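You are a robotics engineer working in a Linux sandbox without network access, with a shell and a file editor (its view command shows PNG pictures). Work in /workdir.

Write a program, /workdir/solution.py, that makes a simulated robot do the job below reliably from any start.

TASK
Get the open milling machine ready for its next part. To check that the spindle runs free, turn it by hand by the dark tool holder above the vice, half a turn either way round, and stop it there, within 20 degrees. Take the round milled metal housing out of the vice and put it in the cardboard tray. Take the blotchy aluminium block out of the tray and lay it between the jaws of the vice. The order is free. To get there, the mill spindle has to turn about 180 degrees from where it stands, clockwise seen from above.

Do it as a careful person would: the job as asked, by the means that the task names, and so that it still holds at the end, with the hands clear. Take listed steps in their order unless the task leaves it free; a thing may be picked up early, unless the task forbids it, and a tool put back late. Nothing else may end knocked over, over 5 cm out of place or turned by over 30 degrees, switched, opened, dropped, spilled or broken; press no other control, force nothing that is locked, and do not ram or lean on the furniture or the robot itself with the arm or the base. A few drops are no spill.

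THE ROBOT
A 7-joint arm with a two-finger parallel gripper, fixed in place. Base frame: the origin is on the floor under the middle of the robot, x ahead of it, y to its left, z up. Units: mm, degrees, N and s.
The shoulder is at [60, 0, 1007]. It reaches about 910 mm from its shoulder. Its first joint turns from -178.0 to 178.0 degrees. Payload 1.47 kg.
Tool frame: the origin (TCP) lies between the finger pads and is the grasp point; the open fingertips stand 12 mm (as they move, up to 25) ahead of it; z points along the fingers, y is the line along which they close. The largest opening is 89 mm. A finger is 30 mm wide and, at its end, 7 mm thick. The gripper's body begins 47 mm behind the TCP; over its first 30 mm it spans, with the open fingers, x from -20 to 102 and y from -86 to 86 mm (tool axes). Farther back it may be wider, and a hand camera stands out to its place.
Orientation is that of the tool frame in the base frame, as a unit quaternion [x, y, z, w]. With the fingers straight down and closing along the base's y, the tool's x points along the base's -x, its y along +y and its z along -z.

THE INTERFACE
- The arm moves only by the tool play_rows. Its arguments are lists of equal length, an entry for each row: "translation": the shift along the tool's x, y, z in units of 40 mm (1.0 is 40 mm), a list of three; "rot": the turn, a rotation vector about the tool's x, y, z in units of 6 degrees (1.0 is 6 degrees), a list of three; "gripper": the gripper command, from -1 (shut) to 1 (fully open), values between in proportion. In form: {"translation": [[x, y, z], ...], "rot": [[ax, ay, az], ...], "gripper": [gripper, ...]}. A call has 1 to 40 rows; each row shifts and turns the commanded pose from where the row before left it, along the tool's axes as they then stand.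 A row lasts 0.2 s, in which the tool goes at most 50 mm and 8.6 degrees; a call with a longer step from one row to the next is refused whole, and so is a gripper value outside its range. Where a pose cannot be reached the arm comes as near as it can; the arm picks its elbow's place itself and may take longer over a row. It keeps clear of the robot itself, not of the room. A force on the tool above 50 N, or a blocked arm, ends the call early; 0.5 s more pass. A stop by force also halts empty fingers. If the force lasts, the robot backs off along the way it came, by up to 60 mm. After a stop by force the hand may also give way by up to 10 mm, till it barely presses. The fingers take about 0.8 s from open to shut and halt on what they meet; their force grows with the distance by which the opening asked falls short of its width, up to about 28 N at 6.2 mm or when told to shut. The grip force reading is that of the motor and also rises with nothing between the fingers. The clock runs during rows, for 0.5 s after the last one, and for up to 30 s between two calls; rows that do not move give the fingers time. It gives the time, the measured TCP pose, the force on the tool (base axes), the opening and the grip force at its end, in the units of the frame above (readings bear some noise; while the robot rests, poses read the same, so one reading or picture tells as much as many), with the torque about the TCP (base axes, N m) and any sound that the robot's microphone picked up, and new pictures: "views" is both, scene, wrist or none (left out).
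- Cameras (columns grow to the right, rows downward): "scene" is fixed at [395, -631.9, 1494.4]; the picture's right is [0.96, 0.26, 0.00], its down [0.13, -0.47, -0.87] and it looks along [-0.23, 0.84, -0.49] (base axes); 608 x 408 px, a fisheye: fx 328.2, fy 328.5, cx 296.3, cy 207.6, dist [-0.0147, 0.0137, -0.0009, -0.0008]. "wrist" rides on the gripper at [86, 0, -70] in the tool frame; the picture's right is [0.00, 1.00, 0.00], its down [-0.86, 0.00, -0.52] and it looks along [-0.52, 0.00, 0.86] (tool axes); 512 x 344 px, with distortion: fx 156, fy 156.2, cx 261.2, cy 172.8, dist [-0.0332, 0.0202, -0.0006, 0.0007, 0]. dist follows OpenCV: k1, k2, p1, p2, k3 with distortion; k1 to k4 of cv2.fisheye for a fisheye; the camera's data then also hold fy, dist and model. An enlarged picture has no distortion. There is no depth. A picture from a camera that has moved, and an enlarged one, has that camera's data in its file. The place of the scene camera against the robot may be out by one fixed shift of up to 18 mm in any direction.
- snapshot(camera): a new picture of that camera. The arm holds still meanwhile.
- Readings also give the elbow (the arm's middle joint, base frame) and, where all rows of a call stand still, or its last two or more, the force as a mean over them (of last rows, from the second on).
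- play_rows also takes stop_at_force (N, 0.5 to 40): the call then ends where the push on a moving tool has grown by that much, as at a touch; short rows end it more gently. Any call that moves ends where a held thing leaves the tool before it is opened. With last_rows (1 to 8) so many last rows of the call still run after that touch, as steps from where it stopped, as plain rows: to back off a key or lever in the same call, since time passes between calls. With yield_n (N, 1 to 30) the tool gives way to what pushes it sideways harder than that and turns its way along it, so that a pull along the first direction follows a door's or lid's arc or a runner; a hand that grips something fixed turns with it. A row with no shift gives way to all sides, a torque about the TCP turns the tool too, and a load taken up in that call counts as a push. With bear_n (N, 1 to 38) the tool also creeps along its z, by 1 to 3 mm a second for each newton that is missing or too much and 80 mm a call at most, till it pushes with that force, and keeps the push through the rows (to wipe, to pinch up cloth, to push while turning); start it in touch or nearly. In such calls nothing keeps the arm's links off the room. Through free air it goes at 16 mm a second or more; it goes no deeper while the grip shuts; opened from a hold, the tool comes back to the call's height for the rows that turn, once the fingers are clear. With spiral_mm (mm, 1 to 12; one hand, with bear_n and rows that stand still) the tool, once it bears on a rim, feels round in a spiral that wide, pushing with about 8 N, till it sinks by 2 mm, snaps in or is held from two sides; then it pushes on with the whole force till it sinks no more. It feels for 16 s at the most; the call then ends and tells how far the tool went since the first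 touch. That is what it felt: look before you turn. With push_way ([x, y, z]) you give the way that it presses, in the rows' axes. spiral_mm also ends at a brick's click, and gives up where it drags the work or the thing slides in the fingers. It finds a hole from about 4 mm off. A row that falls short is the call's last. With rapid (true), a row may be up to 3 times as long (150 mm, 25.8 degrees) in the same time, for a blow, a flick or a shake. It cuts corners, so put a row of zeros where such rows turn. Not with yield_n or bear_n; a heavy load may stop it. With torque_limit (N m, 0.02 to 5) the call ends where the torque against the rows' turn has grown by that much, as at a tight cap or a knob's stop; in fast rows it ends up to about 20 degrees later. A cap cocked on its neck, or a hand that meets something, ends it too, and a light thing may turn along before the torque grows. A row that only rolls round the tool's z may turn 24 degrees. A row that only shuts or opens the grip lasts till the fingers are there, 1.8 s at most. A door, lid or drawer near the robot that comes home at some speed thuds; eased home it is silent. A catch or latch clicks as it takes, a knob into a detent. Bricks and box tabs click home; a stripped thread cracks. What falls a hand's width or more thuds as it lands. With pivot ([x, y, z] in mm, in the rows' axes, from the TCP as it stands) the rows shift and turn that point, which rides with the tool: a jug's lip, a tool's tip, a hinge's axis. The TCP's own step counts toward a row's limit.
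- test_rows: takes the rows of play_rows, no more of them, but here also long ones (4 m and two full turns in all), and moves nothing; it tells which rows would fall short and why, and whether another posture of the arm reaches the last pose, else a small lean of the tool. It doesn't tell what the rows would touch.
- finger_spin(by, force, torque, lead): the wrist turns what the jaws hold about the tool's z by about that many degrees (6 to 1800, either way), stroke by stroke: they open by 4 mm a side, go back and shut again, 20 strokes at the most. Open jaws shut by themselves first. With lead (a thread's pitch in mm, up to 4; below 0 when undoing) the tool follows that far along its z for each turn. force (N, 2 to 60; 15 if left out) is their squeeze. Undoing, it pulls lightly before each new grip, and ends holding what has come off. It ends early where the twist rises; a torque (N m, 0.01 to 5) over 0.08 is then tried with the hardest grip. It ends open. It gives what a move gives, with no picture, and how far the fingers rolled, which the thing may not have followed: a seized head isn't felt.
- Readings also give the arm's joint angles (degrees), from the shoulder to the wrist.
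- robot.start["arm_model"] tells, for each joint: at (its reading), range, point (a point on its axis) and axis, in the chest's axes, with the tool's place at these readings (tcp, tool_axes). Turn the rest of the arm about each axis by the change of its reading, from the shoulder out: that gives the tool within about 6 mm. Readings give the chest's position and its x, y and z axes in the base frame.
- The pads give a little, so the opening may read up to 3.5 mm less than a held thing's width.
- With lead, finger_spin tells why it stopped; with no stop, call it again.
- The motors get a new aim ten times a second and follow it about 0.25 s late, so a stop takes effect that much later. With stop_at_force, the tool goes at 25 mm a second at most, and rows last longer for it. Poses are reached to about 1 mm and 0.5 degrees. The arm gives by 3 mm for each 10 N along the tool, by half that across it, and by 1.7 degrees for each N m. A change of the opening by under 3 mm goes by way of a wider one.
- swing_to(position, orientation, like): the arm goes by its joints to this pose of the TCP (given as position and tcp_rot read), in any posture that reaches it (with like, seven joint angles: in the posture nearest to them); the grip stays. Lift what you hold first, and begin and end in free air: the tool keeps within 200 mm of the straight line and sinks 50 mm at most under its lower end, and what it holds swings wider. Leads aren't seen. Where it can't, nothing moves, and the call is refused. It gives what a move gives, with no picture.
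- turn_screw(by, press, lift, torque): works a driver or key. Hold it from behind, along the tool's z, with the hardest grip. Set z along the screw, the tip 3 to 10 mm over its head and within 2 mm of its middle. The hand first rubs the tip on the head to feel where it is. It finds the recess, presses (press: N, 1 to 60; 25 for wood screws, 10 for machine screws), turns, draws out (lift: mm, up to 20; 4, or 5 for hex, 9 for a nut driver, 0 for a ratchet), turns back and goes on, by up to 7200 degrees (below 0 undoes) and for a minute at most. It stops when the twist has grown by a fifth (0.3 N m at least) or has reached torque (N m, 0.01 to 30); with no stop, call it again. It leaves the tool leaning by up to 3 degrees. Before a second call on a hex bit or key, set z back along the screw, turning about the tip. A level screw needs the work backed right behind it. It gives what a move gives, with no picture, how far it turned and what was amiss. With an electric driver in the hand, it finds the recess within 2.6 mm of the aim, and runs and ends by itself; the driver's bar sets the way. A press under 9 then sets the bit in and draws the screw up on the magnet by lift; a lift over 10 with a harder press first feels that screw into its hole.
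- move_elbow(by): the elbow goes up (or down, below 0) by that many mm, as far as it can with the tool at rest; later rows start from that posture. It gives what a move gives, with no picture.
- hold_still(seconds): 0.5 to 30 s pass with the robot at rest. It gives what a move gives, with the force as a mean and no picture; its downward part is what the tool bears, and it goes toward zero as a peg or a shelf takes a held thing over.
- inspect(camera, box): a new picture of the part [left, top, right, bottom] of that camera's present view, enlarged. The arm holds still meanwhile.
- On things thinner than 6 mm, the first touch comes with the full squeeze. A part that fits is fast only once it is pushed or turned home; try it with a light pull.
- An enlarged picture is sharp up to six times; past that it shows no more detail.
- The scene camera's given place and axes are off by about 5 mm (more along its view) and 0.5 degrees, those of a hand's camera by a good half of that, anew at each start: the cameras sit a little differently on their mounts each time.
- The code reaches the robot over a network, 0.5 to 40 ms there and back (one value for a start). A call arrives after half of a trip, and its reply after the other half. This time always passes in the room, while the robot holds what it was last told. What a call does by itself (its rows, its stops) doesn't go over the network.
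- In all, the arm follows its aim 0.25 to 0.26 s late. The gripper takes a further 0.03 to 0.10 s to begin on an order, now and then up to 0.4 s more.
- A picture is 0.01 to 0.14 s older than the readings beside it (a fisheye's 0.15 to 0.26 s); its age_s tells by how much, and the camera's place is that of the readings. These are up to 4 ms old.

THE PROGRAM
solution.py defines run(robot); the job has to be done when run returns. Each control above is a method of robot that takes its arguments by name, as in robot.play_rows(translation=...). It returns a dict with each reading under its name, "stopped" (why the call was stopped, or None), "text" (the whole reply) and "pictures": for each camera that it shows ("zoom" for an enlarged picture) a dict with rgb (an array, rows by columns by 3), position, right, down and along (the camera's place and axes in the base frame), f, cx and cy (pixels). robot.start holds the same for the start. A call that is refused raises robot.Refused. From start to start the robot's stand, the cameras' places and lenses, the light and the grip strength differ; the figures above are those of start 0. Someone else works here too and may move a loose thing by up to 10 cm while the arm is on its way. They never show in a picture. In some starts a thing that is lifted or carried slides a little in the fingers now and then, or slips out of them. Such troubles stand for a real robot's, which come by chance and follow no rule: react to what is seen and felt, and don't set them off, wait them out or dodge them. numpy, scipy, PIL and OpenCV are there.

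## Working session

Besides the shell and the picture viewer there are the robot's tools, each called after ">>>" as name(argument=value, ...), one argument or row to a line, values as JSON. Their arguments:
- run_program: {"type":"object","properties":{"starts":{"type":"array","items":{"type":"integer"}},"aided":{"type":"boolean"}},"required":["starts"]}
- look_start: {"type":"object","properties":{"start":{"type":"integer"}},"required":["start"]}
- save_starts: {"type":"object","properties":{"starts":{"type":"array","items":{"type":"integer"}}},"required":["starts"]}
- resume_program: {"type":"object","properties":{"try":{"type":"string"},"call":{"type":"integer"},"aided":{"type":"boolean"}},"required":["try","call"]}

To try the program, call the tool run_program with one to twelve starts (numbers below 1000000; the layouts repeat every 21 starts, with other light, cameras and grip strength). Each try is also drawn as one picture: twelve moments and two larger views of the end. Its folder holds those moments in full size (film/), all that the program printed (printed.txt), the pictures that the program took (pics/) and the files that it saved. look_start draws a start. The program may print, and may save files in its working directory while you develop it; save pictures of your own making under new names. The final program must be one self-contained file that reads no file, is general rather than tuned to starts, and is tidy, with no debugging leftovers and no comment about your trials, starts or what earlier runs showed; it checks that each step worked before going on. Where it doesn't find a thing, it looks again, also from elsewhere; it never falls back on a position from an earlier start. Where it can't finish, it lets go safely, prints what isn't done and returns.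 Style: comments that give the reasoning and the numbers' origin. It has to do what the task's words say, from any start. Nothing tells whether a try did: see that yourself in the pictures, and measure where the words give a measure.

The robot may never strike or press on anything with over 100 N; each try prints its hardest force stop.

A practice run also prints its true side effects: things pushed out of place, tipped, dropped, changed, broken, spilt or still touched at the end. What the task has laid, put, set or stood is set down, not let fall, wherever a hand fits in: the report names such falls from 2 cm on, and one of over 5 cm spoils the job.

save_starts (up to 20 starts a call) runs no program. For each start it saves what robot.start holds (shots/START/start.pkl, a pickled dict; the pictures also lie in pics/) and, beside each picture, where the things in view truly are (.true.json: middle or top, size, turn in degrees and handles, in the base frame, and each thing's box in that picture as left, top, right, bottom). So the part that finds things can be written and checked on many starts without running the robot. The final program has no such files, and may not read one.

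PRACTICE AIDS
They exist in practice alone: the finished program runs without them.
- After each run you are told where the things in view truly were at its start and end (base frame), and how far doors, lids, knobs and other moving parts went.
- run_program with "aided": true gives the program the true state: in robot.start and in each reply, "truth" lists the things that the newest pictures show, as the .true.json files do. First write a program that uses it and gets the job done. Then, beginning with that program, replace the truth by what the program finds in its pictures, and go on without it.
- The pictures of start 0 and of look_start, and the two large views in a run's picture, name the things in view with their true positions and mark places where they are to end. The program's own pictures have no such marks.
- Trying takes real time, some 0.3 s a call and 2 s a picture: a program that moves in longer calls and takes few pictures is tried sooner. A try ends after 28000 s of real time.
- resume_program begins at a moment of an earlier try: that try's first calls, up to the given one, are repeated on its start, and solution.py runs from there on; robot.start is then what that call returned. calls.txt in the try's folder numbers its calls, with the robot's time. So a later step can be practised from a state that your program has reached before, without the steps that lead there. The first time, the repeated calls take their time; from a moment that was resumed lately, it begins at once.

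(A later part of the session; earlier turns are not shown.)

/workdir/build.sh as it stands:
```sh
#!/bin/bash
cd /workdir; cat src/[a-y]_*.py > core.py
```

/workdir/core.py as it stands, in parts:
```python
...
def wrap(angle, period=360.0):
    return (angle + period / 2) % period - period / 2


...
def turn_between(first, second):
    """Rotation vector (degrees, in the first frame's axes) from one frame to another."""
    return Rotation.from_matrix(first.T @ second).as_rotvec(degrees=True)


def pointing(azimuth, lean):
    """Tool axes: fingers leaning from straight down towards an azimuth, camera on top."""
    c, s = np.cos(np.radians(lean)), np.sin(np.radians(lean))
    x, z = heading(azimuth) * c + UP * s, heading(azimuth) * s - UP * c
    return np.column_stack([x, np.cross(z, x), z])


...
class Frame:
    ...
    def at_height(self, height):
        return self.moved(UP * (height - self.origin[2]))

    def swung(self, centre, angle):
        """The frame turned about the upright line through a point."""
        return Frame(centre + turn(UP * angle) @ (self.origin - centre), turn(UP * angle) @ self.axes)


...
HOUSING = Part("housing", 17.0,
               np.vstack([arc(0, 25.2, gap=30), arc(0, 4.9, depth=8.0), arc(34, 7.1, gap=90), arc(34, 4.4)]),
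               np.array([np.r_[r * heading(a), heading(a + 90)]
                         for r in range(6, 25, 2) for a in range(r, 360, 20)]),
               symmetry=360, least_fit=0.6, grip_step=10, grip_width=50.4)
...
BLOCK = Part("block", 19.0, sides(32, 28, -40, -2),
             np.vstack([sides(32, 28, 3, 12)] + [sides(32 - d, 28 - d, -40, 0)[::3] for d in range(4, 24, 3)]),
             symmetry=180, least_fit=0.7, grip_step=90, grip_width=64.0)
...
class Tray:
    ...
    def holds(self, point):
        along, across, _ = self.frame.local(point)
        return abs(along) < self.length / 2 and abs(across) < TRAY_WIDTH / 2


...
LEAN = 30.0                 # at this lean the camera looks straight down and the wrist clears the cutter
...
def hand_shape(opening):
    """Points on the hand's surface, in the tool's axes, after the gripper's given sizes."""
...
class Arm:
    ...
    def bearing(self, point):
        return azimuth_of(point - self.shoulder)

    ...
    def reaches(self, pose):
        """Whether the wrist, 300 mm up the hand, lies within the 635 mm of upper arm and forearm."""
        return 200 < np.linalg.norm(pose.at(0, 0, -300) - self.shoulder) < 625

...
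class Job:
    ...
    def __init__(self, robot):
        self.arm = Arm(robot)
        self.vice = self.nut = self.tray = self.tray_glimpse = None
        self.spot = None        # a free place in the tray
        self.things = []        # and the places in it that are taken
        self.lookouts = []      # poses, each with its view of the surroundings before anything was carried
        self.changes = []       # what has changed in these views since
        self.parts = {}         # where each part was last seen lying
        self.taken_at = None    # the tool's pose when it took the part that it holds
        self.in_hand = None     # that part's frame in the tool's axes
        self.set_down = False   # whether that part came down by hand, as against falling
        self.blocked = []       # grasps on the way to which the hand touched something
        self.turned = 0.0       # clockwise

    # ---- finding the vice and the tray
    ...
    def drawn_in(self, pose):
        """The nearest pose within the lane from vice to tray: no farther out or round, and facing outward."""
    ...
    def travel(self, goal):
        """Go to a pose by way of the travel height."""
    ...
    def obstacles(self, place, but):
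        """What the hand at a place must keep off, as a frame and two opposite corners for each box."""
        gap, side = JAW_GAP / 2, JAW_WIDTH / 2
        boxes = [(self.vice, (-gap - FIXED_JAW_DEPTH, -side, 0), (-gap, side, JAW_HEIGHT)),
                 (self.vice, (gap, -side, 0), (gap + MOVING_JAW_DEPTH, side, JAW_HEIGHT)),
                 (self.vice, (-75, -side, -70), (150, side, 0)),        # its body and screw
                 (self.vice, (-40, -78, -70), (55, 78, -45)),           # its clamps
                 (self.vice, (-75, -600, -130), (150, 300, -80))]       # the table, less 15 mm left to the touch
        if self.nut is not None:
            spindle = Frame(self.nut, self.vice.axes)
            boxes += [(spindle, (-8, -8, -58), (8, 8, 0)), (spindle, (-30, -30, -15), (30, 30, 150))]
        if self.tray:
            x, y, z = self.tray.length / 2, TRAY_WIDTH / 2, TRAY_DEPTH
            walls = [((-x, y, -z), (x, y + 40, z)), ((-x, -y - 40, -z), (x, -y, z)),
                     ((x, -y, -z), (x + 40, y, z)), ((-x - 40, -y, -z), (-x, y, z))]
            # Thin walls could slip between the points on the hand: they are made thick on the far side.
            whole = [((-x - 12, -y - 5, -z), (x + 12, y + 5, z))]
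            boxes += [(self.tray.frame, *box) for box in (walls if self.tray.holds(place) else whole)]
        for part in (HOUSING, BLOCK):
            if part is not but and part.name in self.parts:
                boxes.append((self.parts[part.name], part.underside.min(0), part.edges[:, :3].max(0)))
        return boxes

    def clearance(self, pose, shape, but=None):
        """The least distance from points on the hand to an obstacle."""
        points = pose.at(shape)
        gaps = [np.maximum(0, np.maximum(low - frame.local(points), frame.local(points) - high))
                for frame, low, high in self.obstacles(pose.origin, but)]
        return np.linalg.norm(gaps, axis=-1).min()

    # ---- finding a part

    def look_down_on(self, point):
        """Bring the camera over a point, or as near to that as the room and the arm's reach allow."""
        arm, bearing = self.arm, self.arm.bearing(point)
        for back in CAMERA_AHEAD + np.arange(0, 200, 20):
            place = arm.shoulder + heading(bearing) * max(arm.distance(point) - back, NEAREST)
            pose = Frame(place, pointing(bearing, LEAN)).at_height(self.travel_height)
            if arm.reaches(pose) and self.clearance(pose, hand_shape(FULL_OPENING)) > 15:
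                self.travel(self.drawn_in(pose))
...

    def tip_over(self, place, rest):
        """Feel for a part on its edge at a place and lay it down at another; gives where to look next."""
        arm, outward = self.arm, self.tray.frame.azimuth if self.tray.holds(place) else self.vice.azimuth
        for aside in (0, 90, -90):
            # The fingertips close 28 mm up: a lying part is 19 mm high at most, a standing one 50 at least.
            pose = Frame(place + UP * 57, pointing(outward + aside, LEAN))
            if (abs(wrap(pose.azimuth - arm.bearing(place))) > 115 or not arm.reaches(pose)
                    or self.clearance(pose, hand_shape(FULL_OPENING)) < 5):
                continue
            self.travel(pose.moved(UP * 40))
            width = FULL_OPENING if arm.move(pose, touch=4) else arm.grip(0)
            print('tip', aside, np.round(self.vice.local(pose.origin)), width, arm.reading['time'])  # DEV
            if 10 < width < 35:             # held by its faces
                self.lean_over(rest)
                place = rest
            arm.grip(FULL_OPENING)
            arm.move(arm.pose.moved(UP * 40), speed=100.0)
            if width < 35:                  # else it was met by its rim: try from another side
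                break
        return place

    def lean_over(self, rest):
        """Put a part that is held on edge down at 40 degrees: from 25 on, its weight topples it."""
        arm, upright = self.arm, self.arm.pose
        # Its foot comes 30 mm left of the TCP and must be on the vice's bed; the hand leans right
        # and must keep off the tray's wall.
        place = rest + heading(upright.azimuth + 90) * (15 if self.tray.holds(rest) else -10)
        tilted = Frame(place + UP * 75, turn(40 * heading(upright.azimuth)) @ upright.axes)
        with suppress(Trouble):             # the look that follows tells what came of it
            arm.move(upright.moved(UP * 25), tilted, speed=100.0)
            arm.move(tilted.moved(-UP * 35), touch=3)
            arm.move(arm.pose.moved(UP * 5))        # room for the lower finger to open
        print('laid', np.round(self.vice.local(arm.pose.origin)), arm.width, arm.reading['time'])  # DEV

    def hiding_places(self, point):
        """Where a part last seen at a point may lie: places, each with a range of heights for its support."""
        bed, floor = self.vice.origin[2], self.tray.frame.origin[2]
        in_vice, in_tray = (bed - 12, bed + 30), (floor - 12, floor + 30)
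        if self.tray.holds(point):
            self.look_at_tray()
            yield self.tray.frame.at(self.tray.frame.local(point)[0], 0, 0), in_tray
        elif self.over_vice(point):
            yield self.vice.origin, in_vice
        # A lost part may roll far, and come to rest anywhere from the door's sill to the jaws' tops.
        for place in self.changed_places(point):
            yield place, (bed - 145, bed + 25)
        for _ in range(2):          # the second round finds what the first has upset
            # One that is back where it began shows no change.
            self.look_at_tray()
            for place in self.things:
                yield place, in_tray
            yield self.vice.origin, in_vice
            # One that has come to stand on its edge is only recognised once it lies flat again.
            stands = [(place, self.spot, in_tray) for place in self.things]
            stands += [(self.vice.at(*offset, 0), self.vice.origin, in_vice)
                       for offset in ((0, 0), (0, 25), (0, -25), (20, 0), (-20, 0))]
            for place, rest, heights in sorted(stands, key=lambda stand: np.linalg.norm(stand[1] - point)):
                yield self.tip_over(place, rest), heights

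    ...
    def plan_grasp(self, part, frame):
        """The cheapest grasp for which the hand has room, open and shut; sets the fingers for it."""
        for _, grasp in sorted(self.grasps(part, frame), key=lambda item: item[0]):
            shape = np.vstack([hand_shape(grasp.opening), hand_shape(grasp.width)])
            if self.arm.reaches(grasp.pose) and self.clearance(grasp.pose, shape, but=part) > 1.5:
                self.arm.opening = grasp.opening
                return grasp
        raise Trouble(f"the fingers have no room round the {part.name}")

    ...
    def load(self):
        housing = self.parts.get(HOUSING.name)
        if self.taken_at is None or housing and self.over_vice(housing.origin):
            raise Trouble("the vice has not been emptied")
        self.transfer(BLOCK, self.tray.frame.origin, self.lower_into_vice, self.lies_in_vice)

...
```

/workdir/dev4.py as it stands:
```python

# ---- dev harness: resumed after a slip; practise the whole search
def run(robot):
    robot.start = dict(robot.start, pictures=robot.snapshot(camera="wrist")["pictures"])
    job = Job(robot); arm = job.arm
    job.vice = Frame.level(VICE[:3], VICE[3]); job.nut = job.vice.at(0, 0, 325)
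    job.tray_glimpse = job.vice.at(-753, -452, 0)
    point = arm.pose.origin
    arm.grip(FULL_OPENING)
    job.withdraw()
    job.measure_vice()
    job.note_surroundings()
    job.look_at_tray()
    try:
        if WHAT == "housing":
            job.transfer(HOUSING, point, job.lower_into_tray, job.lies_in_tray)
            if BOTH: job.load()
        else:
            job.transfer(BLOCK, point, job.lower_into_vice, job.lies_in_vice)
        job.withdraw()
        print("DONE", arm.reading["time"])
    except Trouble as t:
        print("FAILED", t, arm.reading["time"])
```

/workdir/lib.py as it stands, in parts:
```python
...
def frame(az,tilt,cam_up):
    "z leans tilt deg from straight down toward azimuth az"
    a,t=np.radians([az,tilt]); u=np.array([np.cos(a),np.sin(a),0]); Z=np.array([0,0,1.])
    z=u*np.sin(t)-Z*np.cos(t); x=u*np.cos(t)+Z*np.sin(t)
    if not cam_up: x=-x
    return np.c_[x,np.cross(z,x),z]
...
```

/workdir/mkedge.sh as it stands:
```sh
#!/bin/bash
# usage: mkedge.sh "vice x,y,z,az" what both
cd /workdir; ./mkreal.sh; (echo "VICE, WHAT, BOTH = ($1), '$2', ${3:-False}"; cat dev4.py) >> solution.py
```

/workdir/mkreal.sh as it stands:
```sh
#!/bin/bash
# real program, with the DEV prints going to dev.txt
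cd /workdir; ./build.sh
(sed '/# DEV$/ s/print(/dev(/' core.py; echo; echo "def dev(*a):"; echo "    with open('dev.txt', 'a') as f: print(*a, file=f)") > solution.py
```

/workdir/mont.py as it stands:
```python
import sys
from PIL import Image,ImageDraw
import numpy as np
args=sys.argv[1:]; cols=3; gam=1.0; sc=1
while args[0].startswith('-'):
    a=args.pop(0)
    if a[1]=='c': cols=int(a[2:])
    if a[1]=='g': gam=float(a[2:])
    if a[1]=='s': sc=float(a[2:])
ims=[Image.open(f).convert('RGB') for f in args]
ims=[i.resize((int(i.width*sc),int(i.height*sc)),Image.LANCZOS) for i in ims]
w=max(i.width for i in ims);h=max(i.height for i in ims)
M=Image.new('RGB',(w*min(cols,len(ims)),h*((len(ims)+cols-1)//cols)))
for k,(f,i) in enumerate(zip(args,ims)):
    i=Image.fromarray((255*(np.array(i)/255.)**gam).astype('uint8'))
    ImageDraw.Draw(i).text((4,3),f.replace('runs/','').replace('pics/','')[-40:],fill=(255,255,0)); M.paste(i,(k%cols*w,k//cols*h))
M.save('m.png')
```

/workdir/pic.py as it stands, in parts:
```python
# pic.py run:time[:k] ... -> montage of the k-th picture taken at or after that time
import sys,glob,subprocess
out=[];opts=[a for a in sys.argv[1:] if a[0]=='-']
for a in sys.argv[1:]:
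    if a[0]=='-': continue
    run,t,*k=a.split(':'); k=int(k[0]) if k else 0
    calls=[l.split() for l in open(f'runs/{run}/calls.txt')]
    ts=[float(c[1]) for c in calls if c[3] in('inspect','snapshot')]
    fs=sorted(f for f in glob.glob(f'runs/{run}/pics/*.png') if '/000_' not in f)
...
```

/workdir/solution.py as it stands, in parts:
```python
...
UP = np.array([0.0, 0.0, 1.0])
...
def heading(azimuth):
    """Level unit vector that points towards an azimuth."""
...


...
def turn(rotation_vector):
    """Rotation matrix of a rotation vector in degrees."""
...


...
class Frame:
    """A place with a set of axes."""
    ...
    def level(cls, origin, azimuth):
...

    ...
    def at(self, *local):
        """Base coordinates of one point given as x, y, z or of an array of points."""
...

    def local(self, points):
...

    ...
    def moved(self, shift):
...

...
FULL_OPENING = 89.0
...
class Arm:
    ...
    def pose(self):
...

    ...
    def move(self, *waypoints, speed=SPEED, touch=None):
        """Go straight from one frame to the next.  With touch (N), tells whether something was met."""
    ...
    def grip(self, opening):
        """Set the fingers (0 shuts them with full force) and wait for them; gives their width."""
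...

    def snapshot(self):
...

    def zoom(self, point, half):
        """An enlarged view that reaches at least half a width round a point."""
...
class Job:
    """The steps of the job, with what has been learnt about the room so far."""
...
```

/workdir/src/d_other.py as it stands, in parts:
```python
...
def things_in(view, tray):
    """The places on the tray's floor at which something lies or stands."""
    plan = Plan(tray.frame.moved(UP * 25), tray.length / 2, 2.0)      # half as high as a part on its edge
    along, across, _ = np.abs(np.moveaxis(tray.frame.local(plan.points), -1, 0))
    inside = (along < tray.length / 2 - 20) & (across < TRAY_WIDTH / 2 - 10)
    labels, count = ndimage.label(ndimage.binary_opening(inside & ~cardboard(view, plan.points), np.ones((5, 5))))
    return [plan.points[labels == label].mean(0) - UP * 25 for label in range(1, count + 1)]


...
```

>>> resume_program(
  try="047_start250",
  call=107,
)

```text
start 250: the program ran to its end; ended at 738 s after 414 calls; force stops 0; side effects: none; picture: runs/051_start250/film.png
truly, at the start (base frame, mm): mill spindle middle [250.0, 610.0, 1273.0], turned to 0.0 degrees (shut 0.0, open 360.0); milled metal housing middle [250.0, 603.0, 944.0], turned -90.0 degrees; cardboard tray middle [701.0, -143.0, 886.0], turned -91.0 degrees; tarnished aluminium block middle [671.0, -142.0, 873.0], turned -90.0 degrees; machine vice top [250.0, 610.0, 930.0], turned -90.0 degrees; braided console lead middle [408.0, 44.0, 845.0]; console run button middle [600.0, 40.0, 940.0], slid to -0.0 (shut 0.0, open 2.0); screen console middle [524.0, 139.0, 902.0], turned -90.0 degrees
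truly, at the end (base frame, mm): mill spindle middle [250.0, 610.0, 1271.0], turned to 135.7 degrees (shut 0.0, open 360.0); milled metal housing middle [369.0, 626.0, 868.0], turned -36.0 degrees; cardboard tray middle [701.0, -143.0, 886.0], turned -91.0 degrees; tarnished aluminium block middle [671.0, -142.0, 873.0], turned -90.0 degrees; machine vice top [250.0, 610.0, 930.0], turned -90.0 degrees; vice valve middle [-150.0, 320.0, 1070.0], turned to 0.0 degrees (shut 0.0, open 90.0); vice jaw middle [250.0, 665.0, 935.0], slid to 0.0 (shut 0.0, open 19.0); program dial middle [-260.0, 319.0, 1165.0], turned to 0.0 degrees (shut 0.0, open 90.0); coolant reservoir lid middle [-150.0, 287.0, 826.0], turned to -0.0 degrees (shut 0.0, open 92.0)
truly, parts that move: mill spindle turns from 0 (shut) to 360 (open) degrees: 0 at the start, 0 to 180.3 on the way, 135.7 at the end; console run button slides from 0 (shut) to 2 (open) mm: -0 at the start, -0 to -0 on the way, -0 at the end; vice valve turns from 0 (shut) to 90 (open) degrees: 0 at the start, 0 to 0 on the way, 0 at the end; vice jaw slides from 0 (shut) to 19 (open) mm: 0 at the start, 0 to 0 on the way, 0 at the end; program dial turns from 0 (shut) to 90 (open) degrees: 0 at the start, 0 to 0 on the way, 0 at the end; coolant reservoir lid turns from 0 (shut) to 92 (open) degrees: -0 at the start, -0 to -0 on the way, -0 at the end; feed hold button slides from 0 (shut) to 4 (open) mm: -0 at the start, -0 to -0 on the way, -0 at the end
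Trying again: the part slipped out of the fingers
Trying again: the part slipped out of the fingers
Trying again: the part slipped out of the fingers
Trying again: the housing is no longer where it was seen
Trying again: the hand touched something on its way to the housing
Trying again: the hand touched something on its way to the housing
Trying again: the hand touched something on its way to the housing
Trying again: the hand touched something on its way to the housing
Trying again: the hand touched something on its way to the housing
Trying again: the hand touched something on its way to the housing
Trying again: the hand touched something on its way to the housing
Trying again: the hand touched something on its way to the housing
FAILED the housing could not be moved 737.7
```

```bash
cd /workdir && grep -v examine runs/051_start250/dev.txt
```

```text
vice [250.4 610.2 929.4] 89.9 5 0.11
tray [-752. -453.  -66.] 436
things [[-832.0, -267.0, -66.0], [-751.0, -423.0, -66.0]]
changes [(-60, -369, 40, 0.18), (-25, -299, 20, 0.18)]
tray [-751. -452.  -66.] 437
things [[-751.0, -423.0, -66.0]]
  confirm 0.52 miss 0.9 dz -37.1
tip 0 [ 0.  0. 57.] 19.5 244.4
laid [ -1. -10.  62.] 19.5 248.8
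tip 0 [ 0. 25. 57.] 18.7 262.9
laid [ 1. -9. 60.] 18.7 267.6
tip 0 [ -0. -25.  57.] 16.5 281.1
laid [ -1. -10.  55.] 16.5 285.8
  confirm 0.92 miss 0.2 dz -1.1
found housing [ 9.  4. 18.] 153 tilt 1 0.92 t 292.6
  stop [11.  3. 25.] -17 30 dz -5.3
grasp [11.  3. 29.] -17 50.8 0.91 dz -0.5
at [10.  3. 83.]
  confirm 0.94 miss 0.0 dz -1.6
found housing [ 3. -2. 17.] 149 tilt 1 0.94 t 321.1
  stop [ 6. -3. 25.] -21 30 dz -5.0
grasp [ 6. -3. 30.] -21 50.8 0.94 dz 0.3
at [-104. -133.   86.]
changes [(41, -178, -40, 0.91), (-248, -413, -20, 0.45), (-94, -223, 40, 0.44), (-379, -288, 40, 0.43), (1, -23, 40, 0.39), (-248, -568, -120, 0.36), (-103, -398, -120, 0.26)]
  confirm 0.94 miss 0.2 dz -1.0
found housing [  47. -174.  -52.] -130 tilt 2 0.94 t 373.9
  stop [  48. -183.  -49.] -21 30 dz -6.6
grasp [  49. -182.  -42.] -21 50.8 0.91 dz 0.7
at [  48. -182.   49.]
changes [(38, -182, -40, 0.91), (-2, -22, 40, 0.41), (148, -92, -120, 0.33), (-382, -288, 40, 0.33), (-256, -393, -20, 0.3), (-26, -477, -80, 0.25), (-166, -357, -80, 0.24)]
  confirm 0.94 miss 0.3 dz -2.8
found housing [  47. -177.  -52.] -133 tilt 2 0.94 t 429.9
changes [(12, -107, -60, 0.87), (-403, -138, -100, 0.46), (-33, -532, -80, 0.43), (-64, 83, -60, 0.41), (-134, 8, 0, 0.39), (-173, -442, -120, 0.38), (41, 273, -40, 0.36)]
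  confirm 0.95 miss 0.1 dz -4.3
found housing [  21. -112.  -55.] -126 tilt 2 0.95 t 471.3
changes [(11, -112, -60, 0.87), (1, -22, 40, 0.42), (-33, -533, -80, 0.2), (96, 93, -120, 0.18)]
  confirm 0.95 miss 0.0 dz -2.5
found housing [  21. -113.  -53.] -126 tilt 2 0.95 t 506.9
changes [(11, -113, -60, 0.88), (151, -87, -120, 0.6), (6, -28, 40, 0.46), (-158, -413, -80, 0.27), (-8, -553, -120, 0.27), (-168, -358, -80, 0.23), (17, -458, -80, 0.19)]
  confirm 0.95 miss 0.0 dz -2.4
found housing [  21. -112.  -53.] -126 tilt 2 0.95 t 543.8
changes [(11, -112, -60, 0.86), (146, -87, -120, 0.55), (11, 13, 0, 0.42), (47, -492, -120, 0.2), (-33, -517, -80, 0.16)]
  confirm 0.94 miss 0.3 dz -3.7
found housing [  22. -112.  -55.] -126 tilt 2 0.94 t 580.1
changes [(12, -112, -60, 0.87), (2, -22, 40, 0.43), (-108, -208, 40, 0.25), (-248, -523, -80, 0.23), (-103, -383, 20, 0.17), (-43, -462, -120, 0.15)]
  confirm 0.96 miss 0.5 dz -1.7
found housing [  21. -112.  -53.] -126 tilt 1 0.96 t 616.2
changes [(16, -107, -60, 0.88), (1, -22, 40, 0.39), (-23, -542, -100, 0.23)]
  confirm 0.95 miss 0.1 dz -2.8
found housing [  21. -112.  -54.] -126 tilt 1 0.95 t 652.4
changes [(16, -107, -60, 0.88), (146, -87, -120, 0.55), (1, -27, 40, 0.43), (-38, -518, -80, 0.18)]
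  confirm 0.96 miss 0.3 dz -3.3
found housing [  21. -112.  -54.] -127 tilt 1 0.96 t 688.6
changes [(21, -107, -60, 0.87), (146, -82, -120, 0.56), (1, -22, 40, 0.43), (-13, -537, -120, 0.2), (-78, -412, -40, 0.17)]
  confirm 0.95 miss 0.4 dz -2.1
found housing [  21. -112.  -53.] -127 tilt 1 0.95 t 725.1
```

```bash
cd /workdir && awk '$1>425 && $1<560' runs/051_start250/joints.txt | awk '{print}' | cut -c1-140 | sed -n '1,200p' | awk '($1>429&&$1<442)||($1>471&&$1<484)||($1>506&&$1<520)||($1>543&&$1<556)'; python pic.py -s0.8 051_start250:250 051_start250:269 051_start250:471
```

```text
429.9 2 [ 59.  11.   1. 107.   0.  31.  -1.] [ 116.   94. 1286.] [ 378.  552. 1014.]
435.5 3 [57. 37.  4. 69.  2. 44. -9.] [ 175.  184. 1206.] [ 436.  657. 1013.]
439.4 2 [ 57.  40.   3.  78.   4.  32. -11.] [ 181.  193. 1199.] [435. 655. 927.]
441.3 5 [ 57.  37.   3.  69.   3.  45. -10.] [ 176.  185. 1209.] [ 435.  657. 1016.]
471.3 2 [ 62.   1.   2. 120.  -0.  29.   0.] [  83.   52. 1300.] [ 308.  523. 1014.]
477.2 6 [ 71.  26.  -4.  83. -21.  49.  50.] [ 121.  167. 1247.] [ 372.  617. 1016.]
478.5 3 [ 71.  26.  -5.  83. -22.  49.  50.] [ 118.  165. 1245.] [ 373.  616. 1016.]
479.6 3 [ 71.  26.  -5.  83. -22.  49.  50.] [ 118.  165. 1245.] [ 373.  616. 1016.]
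482.7 13 [ 83. -46.  -7. 140.  -8.  56.   6.] [  44. -174. 1249.] [ 169.  350. 1123.]
506.9 2 [ 63.   1.   1. 120.   0.  29.   0.] [  88.   53. 1297.] [ 314.  523. 1013.]
513.4 6 [ 72.  26.  -5.  84. -22.  48.  50.] [ 117.  167. 1248.] [ 372.  617. 1016.]
515.1 3 [ 72.  26.  -5.  84. -22.  48.  50.] [ 117.  167. 1248.] [ 372.  617. 1016.]
516.2 3 [ 72.  26.  -5.  84. -22.  48.  50.] [ 117.  167. 1248.] [ 372.  617. 1016.]
519.3 13 [ 84. -45.  -8. 139.  -9.  56.   8.] [  49. -171. 1252.] [ 169.  352. 1124.]
543.8 2 [ 62.   1.   2. 120.   0.  28.   0.] [  84.   52. 1298.] [ 315.  523. 1014.]
550.2 6 [ 71.  26.  -5.  83. -22.  49.  51.] [ 120.  165. 1246.] [ 377.  615. 1015.]
551.5 3 [ 71.  26.  -5.  84. -22.  49.  50.] [ 119.  166. 1247.] [ 375.  616. 1014.]
552.6 3 [ 71.  26.  -5.  84. -22.  49.  50.] [ 119.  166. 1247.] [ 375.  616. 1014.]
555.8 13 [ 84. -45.  -7. 139.  -9.  56.   7.] [  46. -171. 1249.] [ 169.  351. 1123.]
['runs/051_start250/pics/242_zoom.png', 'runs/051_start250/pics/263_zoom.png', 'runs/051_start250/pics/406_zoom.png']
```

View /workdir/m.png

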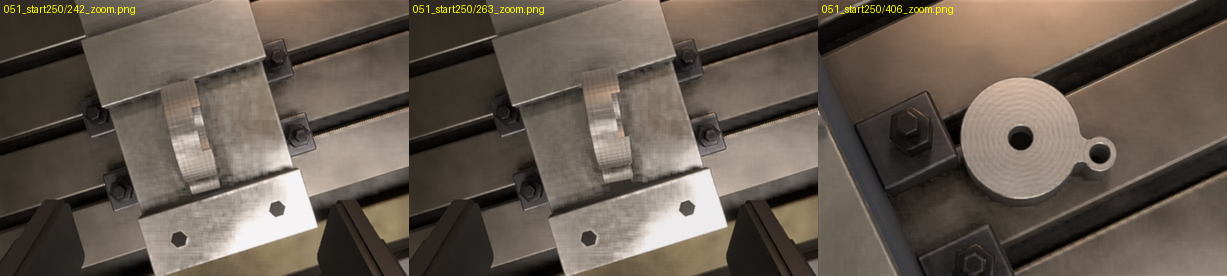

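```bash
cd /workdir && awk '$2>238 && $2<252' runs/051_start250/calls.txt | cut -c1-100; cat > dev5.py <<'EOF'

def run(robot):
    robot.start = dict(robot.start, pictures=robot.snapshot(camera="wrist")["pictures"])
    job = Job(robot); arm = job.arm; arm.opening = 0
    job.vice = Frame.level((250.4, 610.2, 929.4), 89.9); job.nut = job.vice.at(0, 0, 325)
    def shot(): arm.zoom(arm.pose.at(0, 0, 30), 60); print(np.round(job.vice.local(arm.pose.origin)), arm.width, arm.reading["ft_force"])
    shot()
    upright = arm.pose
    place = job.vice.origin + heading(upright.azimuth + 90) * -10
    tilted = Frame(place + UP * 75, turn(40 * heading(upright.azimuth)) @ upright.axes)
    arm.move(upright.moved(UP * 25), tilted, speed=100.0); shot()
    arm.move(tilted.moved(-UP * 35), touch=3); shot()
    arm.move(arm.pose.moved(UP * 5)); arm.grip(FULL_OPENING); shot()
    arm.move(arm.pose.moved(UP * 40), speed=100.0); shot()
EOF
./mkreal.sh; cat dev5.py >> solution.py
```

```text
197 238.1 s play_rows
198 238.1 s inspect
199 240.4 s play_rows
200 242.5 s play_rows
201 244.4 s play_rows
202 246.5 s play_rows
203 248.1 s play_rows
204 248.8 s play_rows
205 250.5 s play_rows
206 251.8 s play_rows
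```

>>> resume_program(
  try="051_start250",
  call=201,
)

```text
start 250: the program crashed; ended at 247 s after 3 calls; force stops 0; side effects: part is still touched; picture: runs/052_start250/film.png
truly, at the start (base frame, mm): mill spindle middle [250.0, 610.0, 1273.0], turned to 0.0 degrees (shut 0.0, open 360.0); milled metal housing middle [250.0, 603.0, 944.0], turned -90.0 degrees; cardboard tray middle [701.0, -143.0, 886.0], turned -91.0 degrees; tarnished aluminium block middle [671.0, -142.0, 873.0], turned -90.0 degrees; machine vice top [250.0, 610.0, 930.0], turned -90.0 degrees; braided console lead middle [408.0, 44.0, 845.0]; console run button middle [600.0, 40.0, 940.0], slid to -0.0 (shut 0.0, open 2.0); screen console middle [524.0, 139.0, 902.0], turned -90.0 degrees
truly, at the end (base frame, mm): mill spindle middle [250.0, 610.0, 1272.0], turned to 180.3 degrees (shut 0.0, open 360.0); milled metal housing middle [241.0, 607.0, 952.0], turned -102.0 degrees; cardboard tray middle [701.0, -143.0, 886.0], turned -91.0 degrees; tarnished aluminium block middle [671.0, -142.0, 873.0], turned -90.0 degrees; machine vice top [250.0, 610.0, 930.0], turned -90.0 degrees; vice jaw middle [250.0, 665.0, 935.0], slid to 0.0 (shut 0.0, open 19.0)
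truly, parts that move: mill spindle turns from 0 (shut) to 360 (open) degrees: 0 at the start, 0 to 180.3 on the way, 180.3 at the end; console run button slides from 0 (shut) to 2 (open) mm: -0 at the start, -0 to -0 on the way, -0 at the end; vice valve turns from 0 (shut) to 90 (open) degrees: 0 at the start, 0 to 0 on the way, 0 at the end; vice jaw slides from 0 (shut) to 19 (open) mm: 0 at the start, 0 to 0 on the way, 0 at the end; program dial turns from 0 (shut) to 90 (open) degrees: 0 at the start, 0 to 0 on the way, 0 at the end; coolant reservoir lid turns from 0 (shut) to 92 (open) degrees: -0 at the start, -0 to -0 on the way, -0 at the end; feed hold button slides from 0 (shut) to 4 (open) mm: -0 at the start, -0 to -0 on the way, -0 at the end
[-0. -1. 57.] 19.1 [0.3, -0.4, 0.5]
Traceback (most recent call last):
  File "solution.py", line 1447, in run
    arm.move(upright.moved(UP * 25), tilted, speed=100.0); shot()
    ~~~~~~~~^^^^^^^^^^^^^^^^^^^^^^^^^^^^^^^^^^^^^^^^^^^^^
  File "solution.py", line 734, in move
    raise Trouble(f"a move was stopped: {stopped}")
<run_path>.Trouble: a move was stopped: stopped in row 8: the held thing left the tool; the commanded pose is now the measured one
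```

```bash
cd /workdir && python mont.py -s0.8 $(ls runs/052_start250/pics/*zoom.png) $(ls runs/052_start250/pics/*wrist.png | tail -1)
```

```text
(no output)
```

View /workdir/m.png

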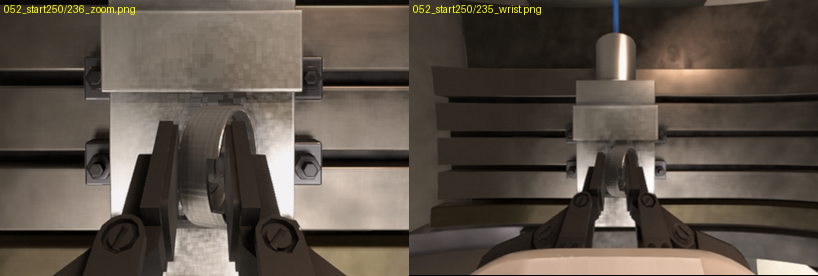

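```bash
cd /workdir && python - <<'EOF'
p='src/f_job.py'; s=open(p).read()
a=s.index("    def tip_over(self"); b=s.index("    def hiding_places(self")
s=s[:a]+'''    def tip_over(self, place, rest):
        """Feel for a part on its edge at a place and lay it down at another; gives where to look next."""
        arm, outward = self.arm, self.tray.frame.azimuth if self.tray.holds(place) else self.vice.azimuth
        for aside in (0, 90, -90):
            # The fingertips close 28 mm up: a lying part is 19 mm high at most, a standing one 50 at least.
            pose = Frame(place + UP * 57, pointing(outward + aside, LEAN))
            if abs(wrap(pose.azimuth - arm.bearing(place))) > 115 or not self.has_room(pose, [FULL_OPENING]):
                continue
            self.travel(pose.at_height(self.travel_height))
            width = FULL_OPENING if arm.move(pose, touch=4) else arm.grip(0)
            print('tip', aside, np.round(self.vice.local(pose.origin)), width, arm.reading['time'])  # DEV
            if 10 < width < 35:             # held by its faces
                self.lean_over(rest)
                place = rest
            arm.grip(FULL_OPENING)
            arm.move(arm.pose.at_height(self.travel_height), speed=100.0)
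            if width < 35:                  # else it was met by its rim: try from another side
                break
        return place

    def lean_over(self, rest):
        """Put a part that is held on edge down at 40 degrees: from 25 on, its weight topples it."""
        arm, upright = self.arm, self.arm.pose
        # A fingertip inside the cup holds it aslant, so what fails to one side is next tried to the other.
        self.side = -self.side
        # The part's foot comes 30 mm to one side of the TCP and must be on the vice's bed; the
        # hand leans to the other and must keep off the tray's wall.
        place = rest + self.side * heading(upright.azimuth + 90) * (15 if self.tray.holds(rest) else -10)
        tilted = Frame(place + UP * 75, turn(self.side * 40 * heading(upright.azimuth)) @ upright.axes)
        with suppress(Trouble):             # the look that follows tells what came of it
            arm.move(upright.moved(UP * 25), tilted, speed=100.0)
            arm.move(tilted.moved(-UP * 35), touch=3)
            arm.move(arm.pose.moved(UP * 5))        # room for the lower finger to open
        print('laid', self.side, np.round(self.vice.local(arm.pose.origin)), arm.width, arm.reading['time'])  # DEV

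'''+s[b:]
s=s.replace('''        self.turned = 0.0       # clockwise
''','''        self.side = -1          # to which a part on its edge was last leant: 1 is right
        self.turned = 0.0       # clockwise
''')
s=s.replace('''            boxes += [(spindle, (-8, -8, -58), (8, 8, 0)), (spindle, (-30, -30, -15), (30, 30, 150))]
''','''            # The thin cutter could slip between the points on the hand: it is made as thick as its nut.
            boxes += [(spindle, (-20, -20, -58), (20, 20, 0)), (spindle, (-30, -30, -15), (30, 30, 150))]
''')
s=s.replace('''            # Thin walls could slip between the points on the hand: they are made thick on the far side.
''','''            # Thin walls are made thick too, on their far side.
''')
s=s.replace('''    # ---- finding a part
''','''    def has_room(self, pose, openings, but=None):
        """Whether the hand fits in at a pose, and on its way between there and the lane."""
        shape = np.vstack([hand_shape(opening) for opening in openings])
        if not self.arm.reaches(pose) or self.clearance(pose, shape, but) <= 1.5:
            return False
        # Higher up, the wrist comes near the spindle, which the lightest rub would turn.
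        above = pose.at_height(self.travel_height)
        lane = self.drawn_in(above)
        return all(self.clearance(above.towards(lane, share), shape, but) > 1.5 for share in np.linspace(0, 1, 6))

    # ---- finding a part
''')
s=s.replace('''            shape = np.vstack([hand_shape(grasp.opening), hand_shape(grasp.width)])
            if self.arm.reaches(grasp.pose) and self.clearance(grasp.pose, shape, but=part) > 1.5:
''','''            if self.has_room(grasp.pose, [grasp.opening, grasp.width], but=part):
''')
open(p,'w').write(s)
p='src/a_head.py'; s=open(p).read()
s=s.replace('''    def swung(self, centre, angle):''','''    def towards(self, other, share):
        """The frame at a share of the straight way to another."""
        return Frame(self.origin + share * (other.origin - self.origin),
                     self.axes @ turn(share * turn_between(self.axes, other.axes)))

    def swung(self, centre, angle):''')
open(p,'w').write(s)
EOF
./build.sh; cat > t38.py <<'EOF'
from core import *
import pickle, time
class R: pass
for st,vz in ((19,(250,610,929.4,90)),(0,(431,361,929.4,45)),(2,(467,325,929.4,45)),(5,(502,290,929.4,45))):
    r=R(); r.start=pickle.load(open('shots/0/start.pkl','rb')); j=Job(r)
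    j.vice=Frame.level(vz[:3],vz[3]); j.nut=j.vice.at(0,0,325); j.tray_glimpse=j.vice.at(-752,-452,-65)
    j.tray=Tray(Frame.level(j.tray_glimpse,vz[3]-90),436)
    print('stand',vz)
    for part,loc,az in ((HOUSING,(0,0,17),150),(HOUSING,(10,3,17),150),(HOUSING,(20,30,20),60),(HOUSING,(21,-112,-53),-126),(HOUSING,(47,-177,-52),-130),(HOUSING,(21,112,-53),0),(HOUSING,(-30,-110,-50),0),(HOUSING,(-120,-150,-110),0),(BLOCK,(0,0,19),90),(BLOCK,(10,5,29),80),(BLOCK,(-752,-422,-46),0),(BLOCK,(20,-130,-45),10),(BLOCK,(-20,140,-45),40)):
        f=Frame.level(j.vice.at(*loc),vz[3]+az); t=time.time()
        try:
            g=j.plan_grasp(part,f); a=g.pose.at_height(j.travel_height)
            print(' ',part.name,loc,'az',round(wrap(g.pose.azimuth-vz[3])),'lean',round(np.degrees(np.arccos(-g.pose.axes[2,2]))),'top clr',round(j.clearance(a,hand_shape(g.opening),part),1),round(time.time()-t,2))
        except Trouble as e: print(' ',part.name,loc,e,round(time.time()-t,2))
    print('  tips',[[int(j.has_room(Frame(j.vice.at(*o,57),pointing(vz[3]+a,LEAN)),[89])) for a in (0,90,-90)] for o in ((0,0),(0,25),(0,-25),(20,0),(-20,0))])
EOF
python t38.py
```

```text
stand (250, 610, 929.4, 90)
  housing (0, 0, 17) az -20 lean 30 top clr 18.1 0.01
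  housing (10, 3, 17) az -20 lean 30 top clr 12.8 0.01
  housing (20, 30, 20) az 20 lean 30 top clr 2.9 0.02
  housing (21, -112, -53) the fingers have no room round the housing 1.18
  housing (47, -177, -52) az -30 lean 30 top clr 41.6 0.02
  housing (21, 112, -53) az -50 lean 45 top clr 66.9 0.46
  housing (-30, -110, -50) az 40 lean 45 top clr 61.8 0.37
  housing (-120, -150, -110) az -30 lean 30 top clr 87.0 0.01
  block (0, 0, 19) az 0 lean 30 top clr 18.4 0.01
  block (10, 5, 29) az -10 lean 30 top clr 13.5 0.01
  block (-752, -422, -46) az -90 lean 30 top clr 96.3 0.01
  block (20, -130, -45) az 10 lean 30 top clr 69.1 0.01
  block (-20, 140, -45) az -50 lean 30 top clr 75.7 0.01
  tips [[1, 0, 0], [1, 0, 0], [1, 0, 0], [1, 0, 0], [1, 0, 0]]
stand (431, 361, 929.4, 45)
  housing (0, 0, 17) az 0 lean 30 top clr 19.1 0.01
  housing (10, 3, 17) az 0 lean 30 top clr 15.5 0.01
  housing (20, 30, 20) az 20 lean 30 top clr 2.9 0.02
  housing (21, -112, -53) az 84 lean 30 top clr 73.8 0.06
  housing (47, -177, -52) az 10 lean 30 top clr 101.0 0.01
  housing (21, 112, -53) az -80 lean 30 top clr 71.1 0.47
  housing (-30, -110, -50) az 40 lean 45 top clr 61.8 0.29
  housing (-120, -150, -110) az -20 lean 30 top clr 87.6 0.01
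  block (0, 0, 19) az 0 lean 30 top clr 18.4 0.01
  block (10, 5, 29) az -10 lean 30 top clr 13.5 0.01
  block (-752, -422, -46) az -90 lean 30 top clr 96.3 0.01
  block (20, -130, -45) az 10 lean 30 top clr 69.1 0.01
  block (-20, 140, -45) az -50 lean 30 top clr 75.7 0.01
  tips [[1, 1, 1], [1, 1, 1], [1, 1, 1], [1, 1, 1], [1, 1, 1]]
stand (467, 325, 929.4, 45)
  housing (0, 0, 17) az -10 lean 30 top clr 18.8 0.01
  housing (10, 3, 17) az -10 lean 30 top clr 14.8 0.01
  housing (20, 30, 20) az 20 lean 30 top clr 2.9 0.02
  housing (21, -112, -53) az 74 lean 30 top clr 71.6 0.18
  housing (47, -177, -52) az 10 lean 30 top clr 101.0 0.01
  housing (21, 112, -53) az -80 lean 30 top clr 71.1 0.45
  housing (-30, -110, -50) az 40 lean 45 top clr 61.8 0.32
  housing (-120, -150, -110) az -30 lean 30 top clr 87.0 0.01
  block (0, 0, 19) az 0 lean 30 top clr 18.4 0.01
  block (10, 5, 29) az -10 lean 30 top clr 13.5 0.01
  block (-752, -422, -46) az -90 lean 30 top clr 96.3 0.01
  block (20, -130, -45) az 10 lean 30 top clr 69.1 0.01
  block (-20, 140, -45) az -50 lean 30 top clr 75.7 0.01
  tips [[1, 1, 1], [1, 1, 1], [1, 1, 0], [1, 1, 1], [1, 1, 1]]
stand (502, 290, 929.4, 45)
  housing (0, 0, 17) az -10 lean 30 top clr 18.8 0.01
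  housing (10, 3, 17) az -10 lean 30 top clr 14.8 0.01
  housing (20, 30, 20) az 20 lean 30 top clr 2.9 0.02
  housing (21, -112, -53) az 54 lean 45 top clr 70.4 0.38
  housing (47, -177, -52) az 10 lean 30 top clr 101.0 0.01
  housing (21, 112, -53) az -80 lean 30 top clr 71.1 0.43
  housing (-30, -110, -50) az 40 lean 45 top clr 61.8 0.33
  housing (-120, -150, -110) az -30 lean 30 top clr 87.0 0.01
  block (0, 0, 19) az 0 lean 30 top clr 18.4 0.01
  block (10, 5, 29) az -10 lean 30 top clr 13.5 0.01
  block (-752, -422, -46) az -90 lean 30 top clr 96.3 0.01
  block (20, -130, -45) az 10 lean 30 top clr 69.1 0.01
  block (-20, 140, -45) az -50 lean 30 top clr 75.7 0.01
  tips [[1, 0, 1], [1, 1, 1], [1, 0, 0], [1, 0, 1], [1, 1, 1]]
```

```bash
cd /workdir && python - <<'EOF'
p='src/f_job.py'; s=open(p).read()
s=s.replace("for aside in (0, 90, -90):","for aside in (0, 90, -90, 55, -55):")
open(p,'w').write(s)
p='src/d_other.py'; s=open(p).read()
s=s.replace('''    """The places on the tray's floor at which something lies or stands."""''','''    """Places on the tray's floor, with room for the open fingers, about which something lies or stands."""''')
s=s.replace('''    return [plan.points[labels == label].mean(0) - UP * 25 for label in range(1, count + 1)]
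''','''    middles = [tray.frame.local(plan.points[labels == label].mean(0)) for label in range(1, count + 1)]
    return [tray.frame.at(along, np.clip(across, -32, 32), 0) for along, across, _ in middles]
''')
open(p,'w').write(s)
EOF
./build.sh; cat >> t38.py <<'EOF'
    print('  tips55',[[int(j.has_room(Frame(j.vice.at(*o,57),pointing(vz[3]+a,LEAN)),[89])) for a in (55,-55)] for o in ((0,0),(0,25),(0,-25),(20,0),(-20,0))])
    print('  tray',[[int(j.has_room(Frame(j.tray.frame.at(*o,57),pointing(vz[3]-90+a,LEAN)),[89])) for a in (0,90,-90,55,-55)] for o in ((0,0),(0,32),(0,-32),(90,0),(170,32),(-150,-32))])
EOF
python t38.py | grep "tips55\|tray"; ./mkedge.sh "467.4,326,929.3,45.5" housing False
```

```text
  tips55 [[0, 1], [0, 1], [0, 1], [0, 1], [0, 1]]
  tray [[1, 0, 0, 0, 1], [1, 0, 0, 0, 1], [1, 0, 0, 0, 1], [1, 0, 0, 0, 0], [0, 0, 0, 0, 0], [1, 1, 1, 1, 1]]
  tips55 [[1, 1], [1, 1], [1, 1], [1, 1], [1, 1]]
  tray [[1, 1, 1, 1, 1], [1, 1, 1, 1, 1], [1, 0, 1, 1, 1], [1, 0, 1, 1, 1], [1, 0, 0, 0, 0], [1, 1, 1, 1, 1]]
  tips55 [[1, 1], [1, 1], [1, 1], [1, 1], [1, 1]]
  tray [[1, 0, 1, 1, 1], [1, 0, 1, 1, 1], [1, 0, 1, 1, 1], [1, 0, 0, 0, 1], [1, 0, 0, 0, 0], [1, 1, 1, 1, 1]]
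  tips55 [[1, 1], [1, 1], [1, 1], [1, 1], [1, 1]]
  tray [[1, 0, 1, 1, 1], [1, 0, 1, 1, 1], [1, 0, 1, 0, 1], [1, 0, 0, 0, 1], [0, 0, 0, 0, 0], [1, 1, 1, 1, 1]]
```

>>> resume_program(
  try="037_start2",
  call=49,
)

```text
start 2: the program ran to its end; ended at 361 s after 237 calls; force stops 0; side effects: none; picture: runs/053_start2/film.png
truly, at the start (base frame, mm): mill spindle middle [467.0, 325.0, 1273.0], turned to 0.0 degrees (shut 0.0, open 360.0); milled metal housing middle [462.0, 320.0, 944.0], turned -135.0 degrees; cardboard tray middle [253.0, -526.0, 886.0], turned -136.0 degrees; tarnished aluminium block middle [233.0, -505.0, 873.0], turned -135.0 degrees; machine vice top [467.0, 325.0, 930.0], turned -135.0 degrees; screen console middle [327.0, -201.0, 902.0], turned -135.0 degrees; console run button middle [311.0, -325.0, 940.0], slid to -0.0 (shut 0.0, open 2.0); braided console lead middle [178.0, -187.0, 845.0]
truly, at the end (base frame, mm): mill spindle middle [467.0, 325.0, 1273.0], turned to 0.0 degrees (shut 0.0, open 360.0); milled metal housing middle [303.0, -597.0, 871.0], turned -159.0 degrees; cardboard tray middle [254.0, -526.0, 886.0], turned -136.0 degrees; tarnished aluminium block middle [231.0, -506.0, 873.0], turned -137.0 degrees; machine vice top [467.0, 325.0, 930.0], turned -135.0 degrees; vice jaw middle [505.0, 364.0, 935.0], slid to 0.0 (shut 0.0, open 19.0); vice valve middle [-21.0, 403.0, 1070.0], turned to 0.0 degrees (shut 0.0, open 90.0); cycle start button middle [-18.0, 407.0, 1290.0], slid to -0.0 (shut 0.0, open 4.0)
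truly, parts that move: mill spindle turns from 0 (shut) to 360 (open) degrees: 0 at the start, 0 to 0 on the way, 0 at the end; console run button slides from 0 (shut) to 2 (open) mm: -0 at the start, -0 to -0 on the way, -0 at the end; vice jaw slides from 0 (shut) to 19 (open) mm: 0 at the start, 0 to 0 on the way, 0 at the end; vice valve turns from 0 (shut) to 90 (open) degrees: 0 at the start, 0 to 0 on the way, 0 at the end; cycle start button slides from 0 (shut) to 4 (open) mm: -0 at the start, -0 to -0 on the way, -0 at the end
Trying again: the fingers did not close on the housing
DONE 360.8
```

```bash
cd /workdir && grep -v examine runs/053_start2/dev.txt
```

```text
vice [467.2 325.6 929.8] 44.9 5 0.18
tray [-753. -453.  -63.] 434
things [[-753.0, -422.0, -63.0], [-720.0, -417.0, -63.0]]
changes []
tray [-751. -454.  -63.] 434
things [[-752.0, -422.0, -63.0], [-719.0, -418.0, -63.0]]
tip 0 [ 0.  0. 57.] 0.2 173.2
tip 0 [ 0. 25. 57.] 0.0 186.0
tip 0 [ -0. -25.  57.] 0.0 200.2
tip 0 [20. -0. 57.] 0.1 214.1
tip 0 [-20.   0.  57.] 0.0 227.2
tip 0 [-752. -422.   -6.] 0.1 247.1
tip 0 [-719. -418.   -6.] 2.4 263.6
  confirm 0.92 miss 0.4 dz -1.0
found housing [-696. -418.  -49.] 71 tilt 1 0.92 t 270.4
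  stop [-707. -425.  -29.] -149 10 dz 9.1
tray [-752. -453.  -64.] 435
things [[-752.0, -423.0, -64.0], [-719.0, -427.0, -64.0]]
  confirm 0.91 miss 0.6 dz -5.5
found housing [-682. -432.  -53.] 81 tilt 0 0.91 t 309.5
  stop [-695. -427.  -50.] -170 10 dz -2.7
grasp [-696. -428.  -42.] -170 50.7 0.88 dz 5.3
touch -2.8
tray [-752. -453.  -62.] 434
things [[-761.0, -534.0, -62.0], [-753.0, -423.0, -62.0]]
  confirm 0.96 miss 0.4 dz -3.1
found housing [-760. -541.  -51.] 156 tilt 1 0.96 t 352.4
```

```bash
cd /workdir && ./mkedge.sh "250,610,929,90" block False
```

```text
(no output)
```

>>> resume_program(
  try="037_start40",
  call=122,
)

```text
start 40: the program ran to its end; ended at 337 s after 114 calls; force stops 0; side effects: tarnished aluminium block was let fall 5 cm into its place; picture: runs/054_start40/film.png
truly, at the start (base frame, mm): mill spindle middle [250.0, 610.0, 1273.0], turned to 0.0 degrees (shut 0.0, open 360.0); milled metal housing middle [250.0, 603.0, 944.0], turned -90.0 degrees; cardboard tray middle [701.0, -143.0, 886.0], turned -91.0 degrees; tarnished aluminium block middle [671.0, -143.0, 873.0], turned -90.0 degrees; machine vice top [250.0, 610.0, 930.0], turned -90.0 degrees
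truly, at the end (base frame, mm): mill spindle middle [250.0, 610.0, 1273.0], turned to 0.0 degrees (shut 0.0, open 360.0); milled metal housing middle [784.0, -137.0, 871.0], turned 139.0 degrees; cardboard tray middle [701.0, -143.0, 886.0], turned -91.0 degrees; tarnished aluminium block middle [250.0, 610.0, 940.0], turned 0.0 degrees; machine vice top [250.0, 610.0, 930.0], turned -90.0 degrees; vice valve middle [-150.0, 320.0, 1070.0], turned to 0.0 degrees (shut 0.0, open 90.0); cycle start button middle [-150.0, 325.0, 1290.0], slid to -0.0 (shut 0.0, open 4.0); vice jaw middle [250.0, 665.0, 935.0], slid to 0.0 (shut 0.0, open 19.0); program dial middle [-260.0, 319.0, 1165.0], turned to 0.0 degrees (shut 0.0, open 90.0); work light switch middle [-260.0, 318.0, 1060.0], turned to 0.0 degrees (shut 0.0, open 90.0); coolant reservoir lid middle [-150.0, 287.0, 826.0], turned to -0.0 degrees (shut 0.0, open 92.0)
truly, parts that move: mill spindle turns from 0 (shut) to 360 (open) degrees: 0 at the start, 0 to 0 on the way, 0 at the end; console run button slides from 0 (shut) to 2 (open) mm: -0 at the start, -0 to -0 on the way, -0 at the end; vice valve turns from 0 (shut) to 90 (open) degrees: 0 at the start, 0 to 0 on the way, 0 at the end; cycle start button slides from 0 (shut) to 4 (open) mm: -0 at the start, -0 to -0 on the way, -0 at the end; vice jaw slides from 0 (shut) to 19 (open) mm: 0 at the start, 0 to 0 on the way, 0 at the end; program dial turns from 0 (shut) to 90 (open) degrees: 0 at the start, 0 to 0 on the way, 0 at the end; work light switch turns from 0 (shut) to 90 (open) degrees: 0 at the start, 0 to 0 on the way, 0 at the end; coolant reservoir lid turns from 0 (shut) to 92 (open) degrees: -0 at the start, -0 to -0 on the way, -0 at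 the end
DONE 337.5
```

```bash
cd /workdir && grep -v examine runs/054_start40/dev.txt
```

```text
vice [250.7 610.2 929.4] 89.9 5 0.08
tray [-752. -452.  -66.] 436
things [[-749.0, -534.0, -66.0]]
changes []
tray [-751. -452.  -62.] 432
things [[-750.0, -533.0, -62.0]]
tip 0 [ 0.  0. 57.] 66.1 283.9
tip -55 [ 0.  0. 57.] 19.2 292.4
laid 1 [-9. -6. 64.] 19.2 296.8
  confirm 0.97 miss 0.4 dz 0.4
found block [ -1. -11.  24.] -73 tilt 5 0.97 t 304.4
  stop [  2. -11.  21.] 17 30 dz -7.8
grasp [  2. -11.  26.] 17 63.9 0.97 dz -2.4
touch 0.8
  confirm 0.96 miss 0.3 dz 0.4
found block [-0.  0. 20.] -90 tilt 0 0.96 t 332.8
```

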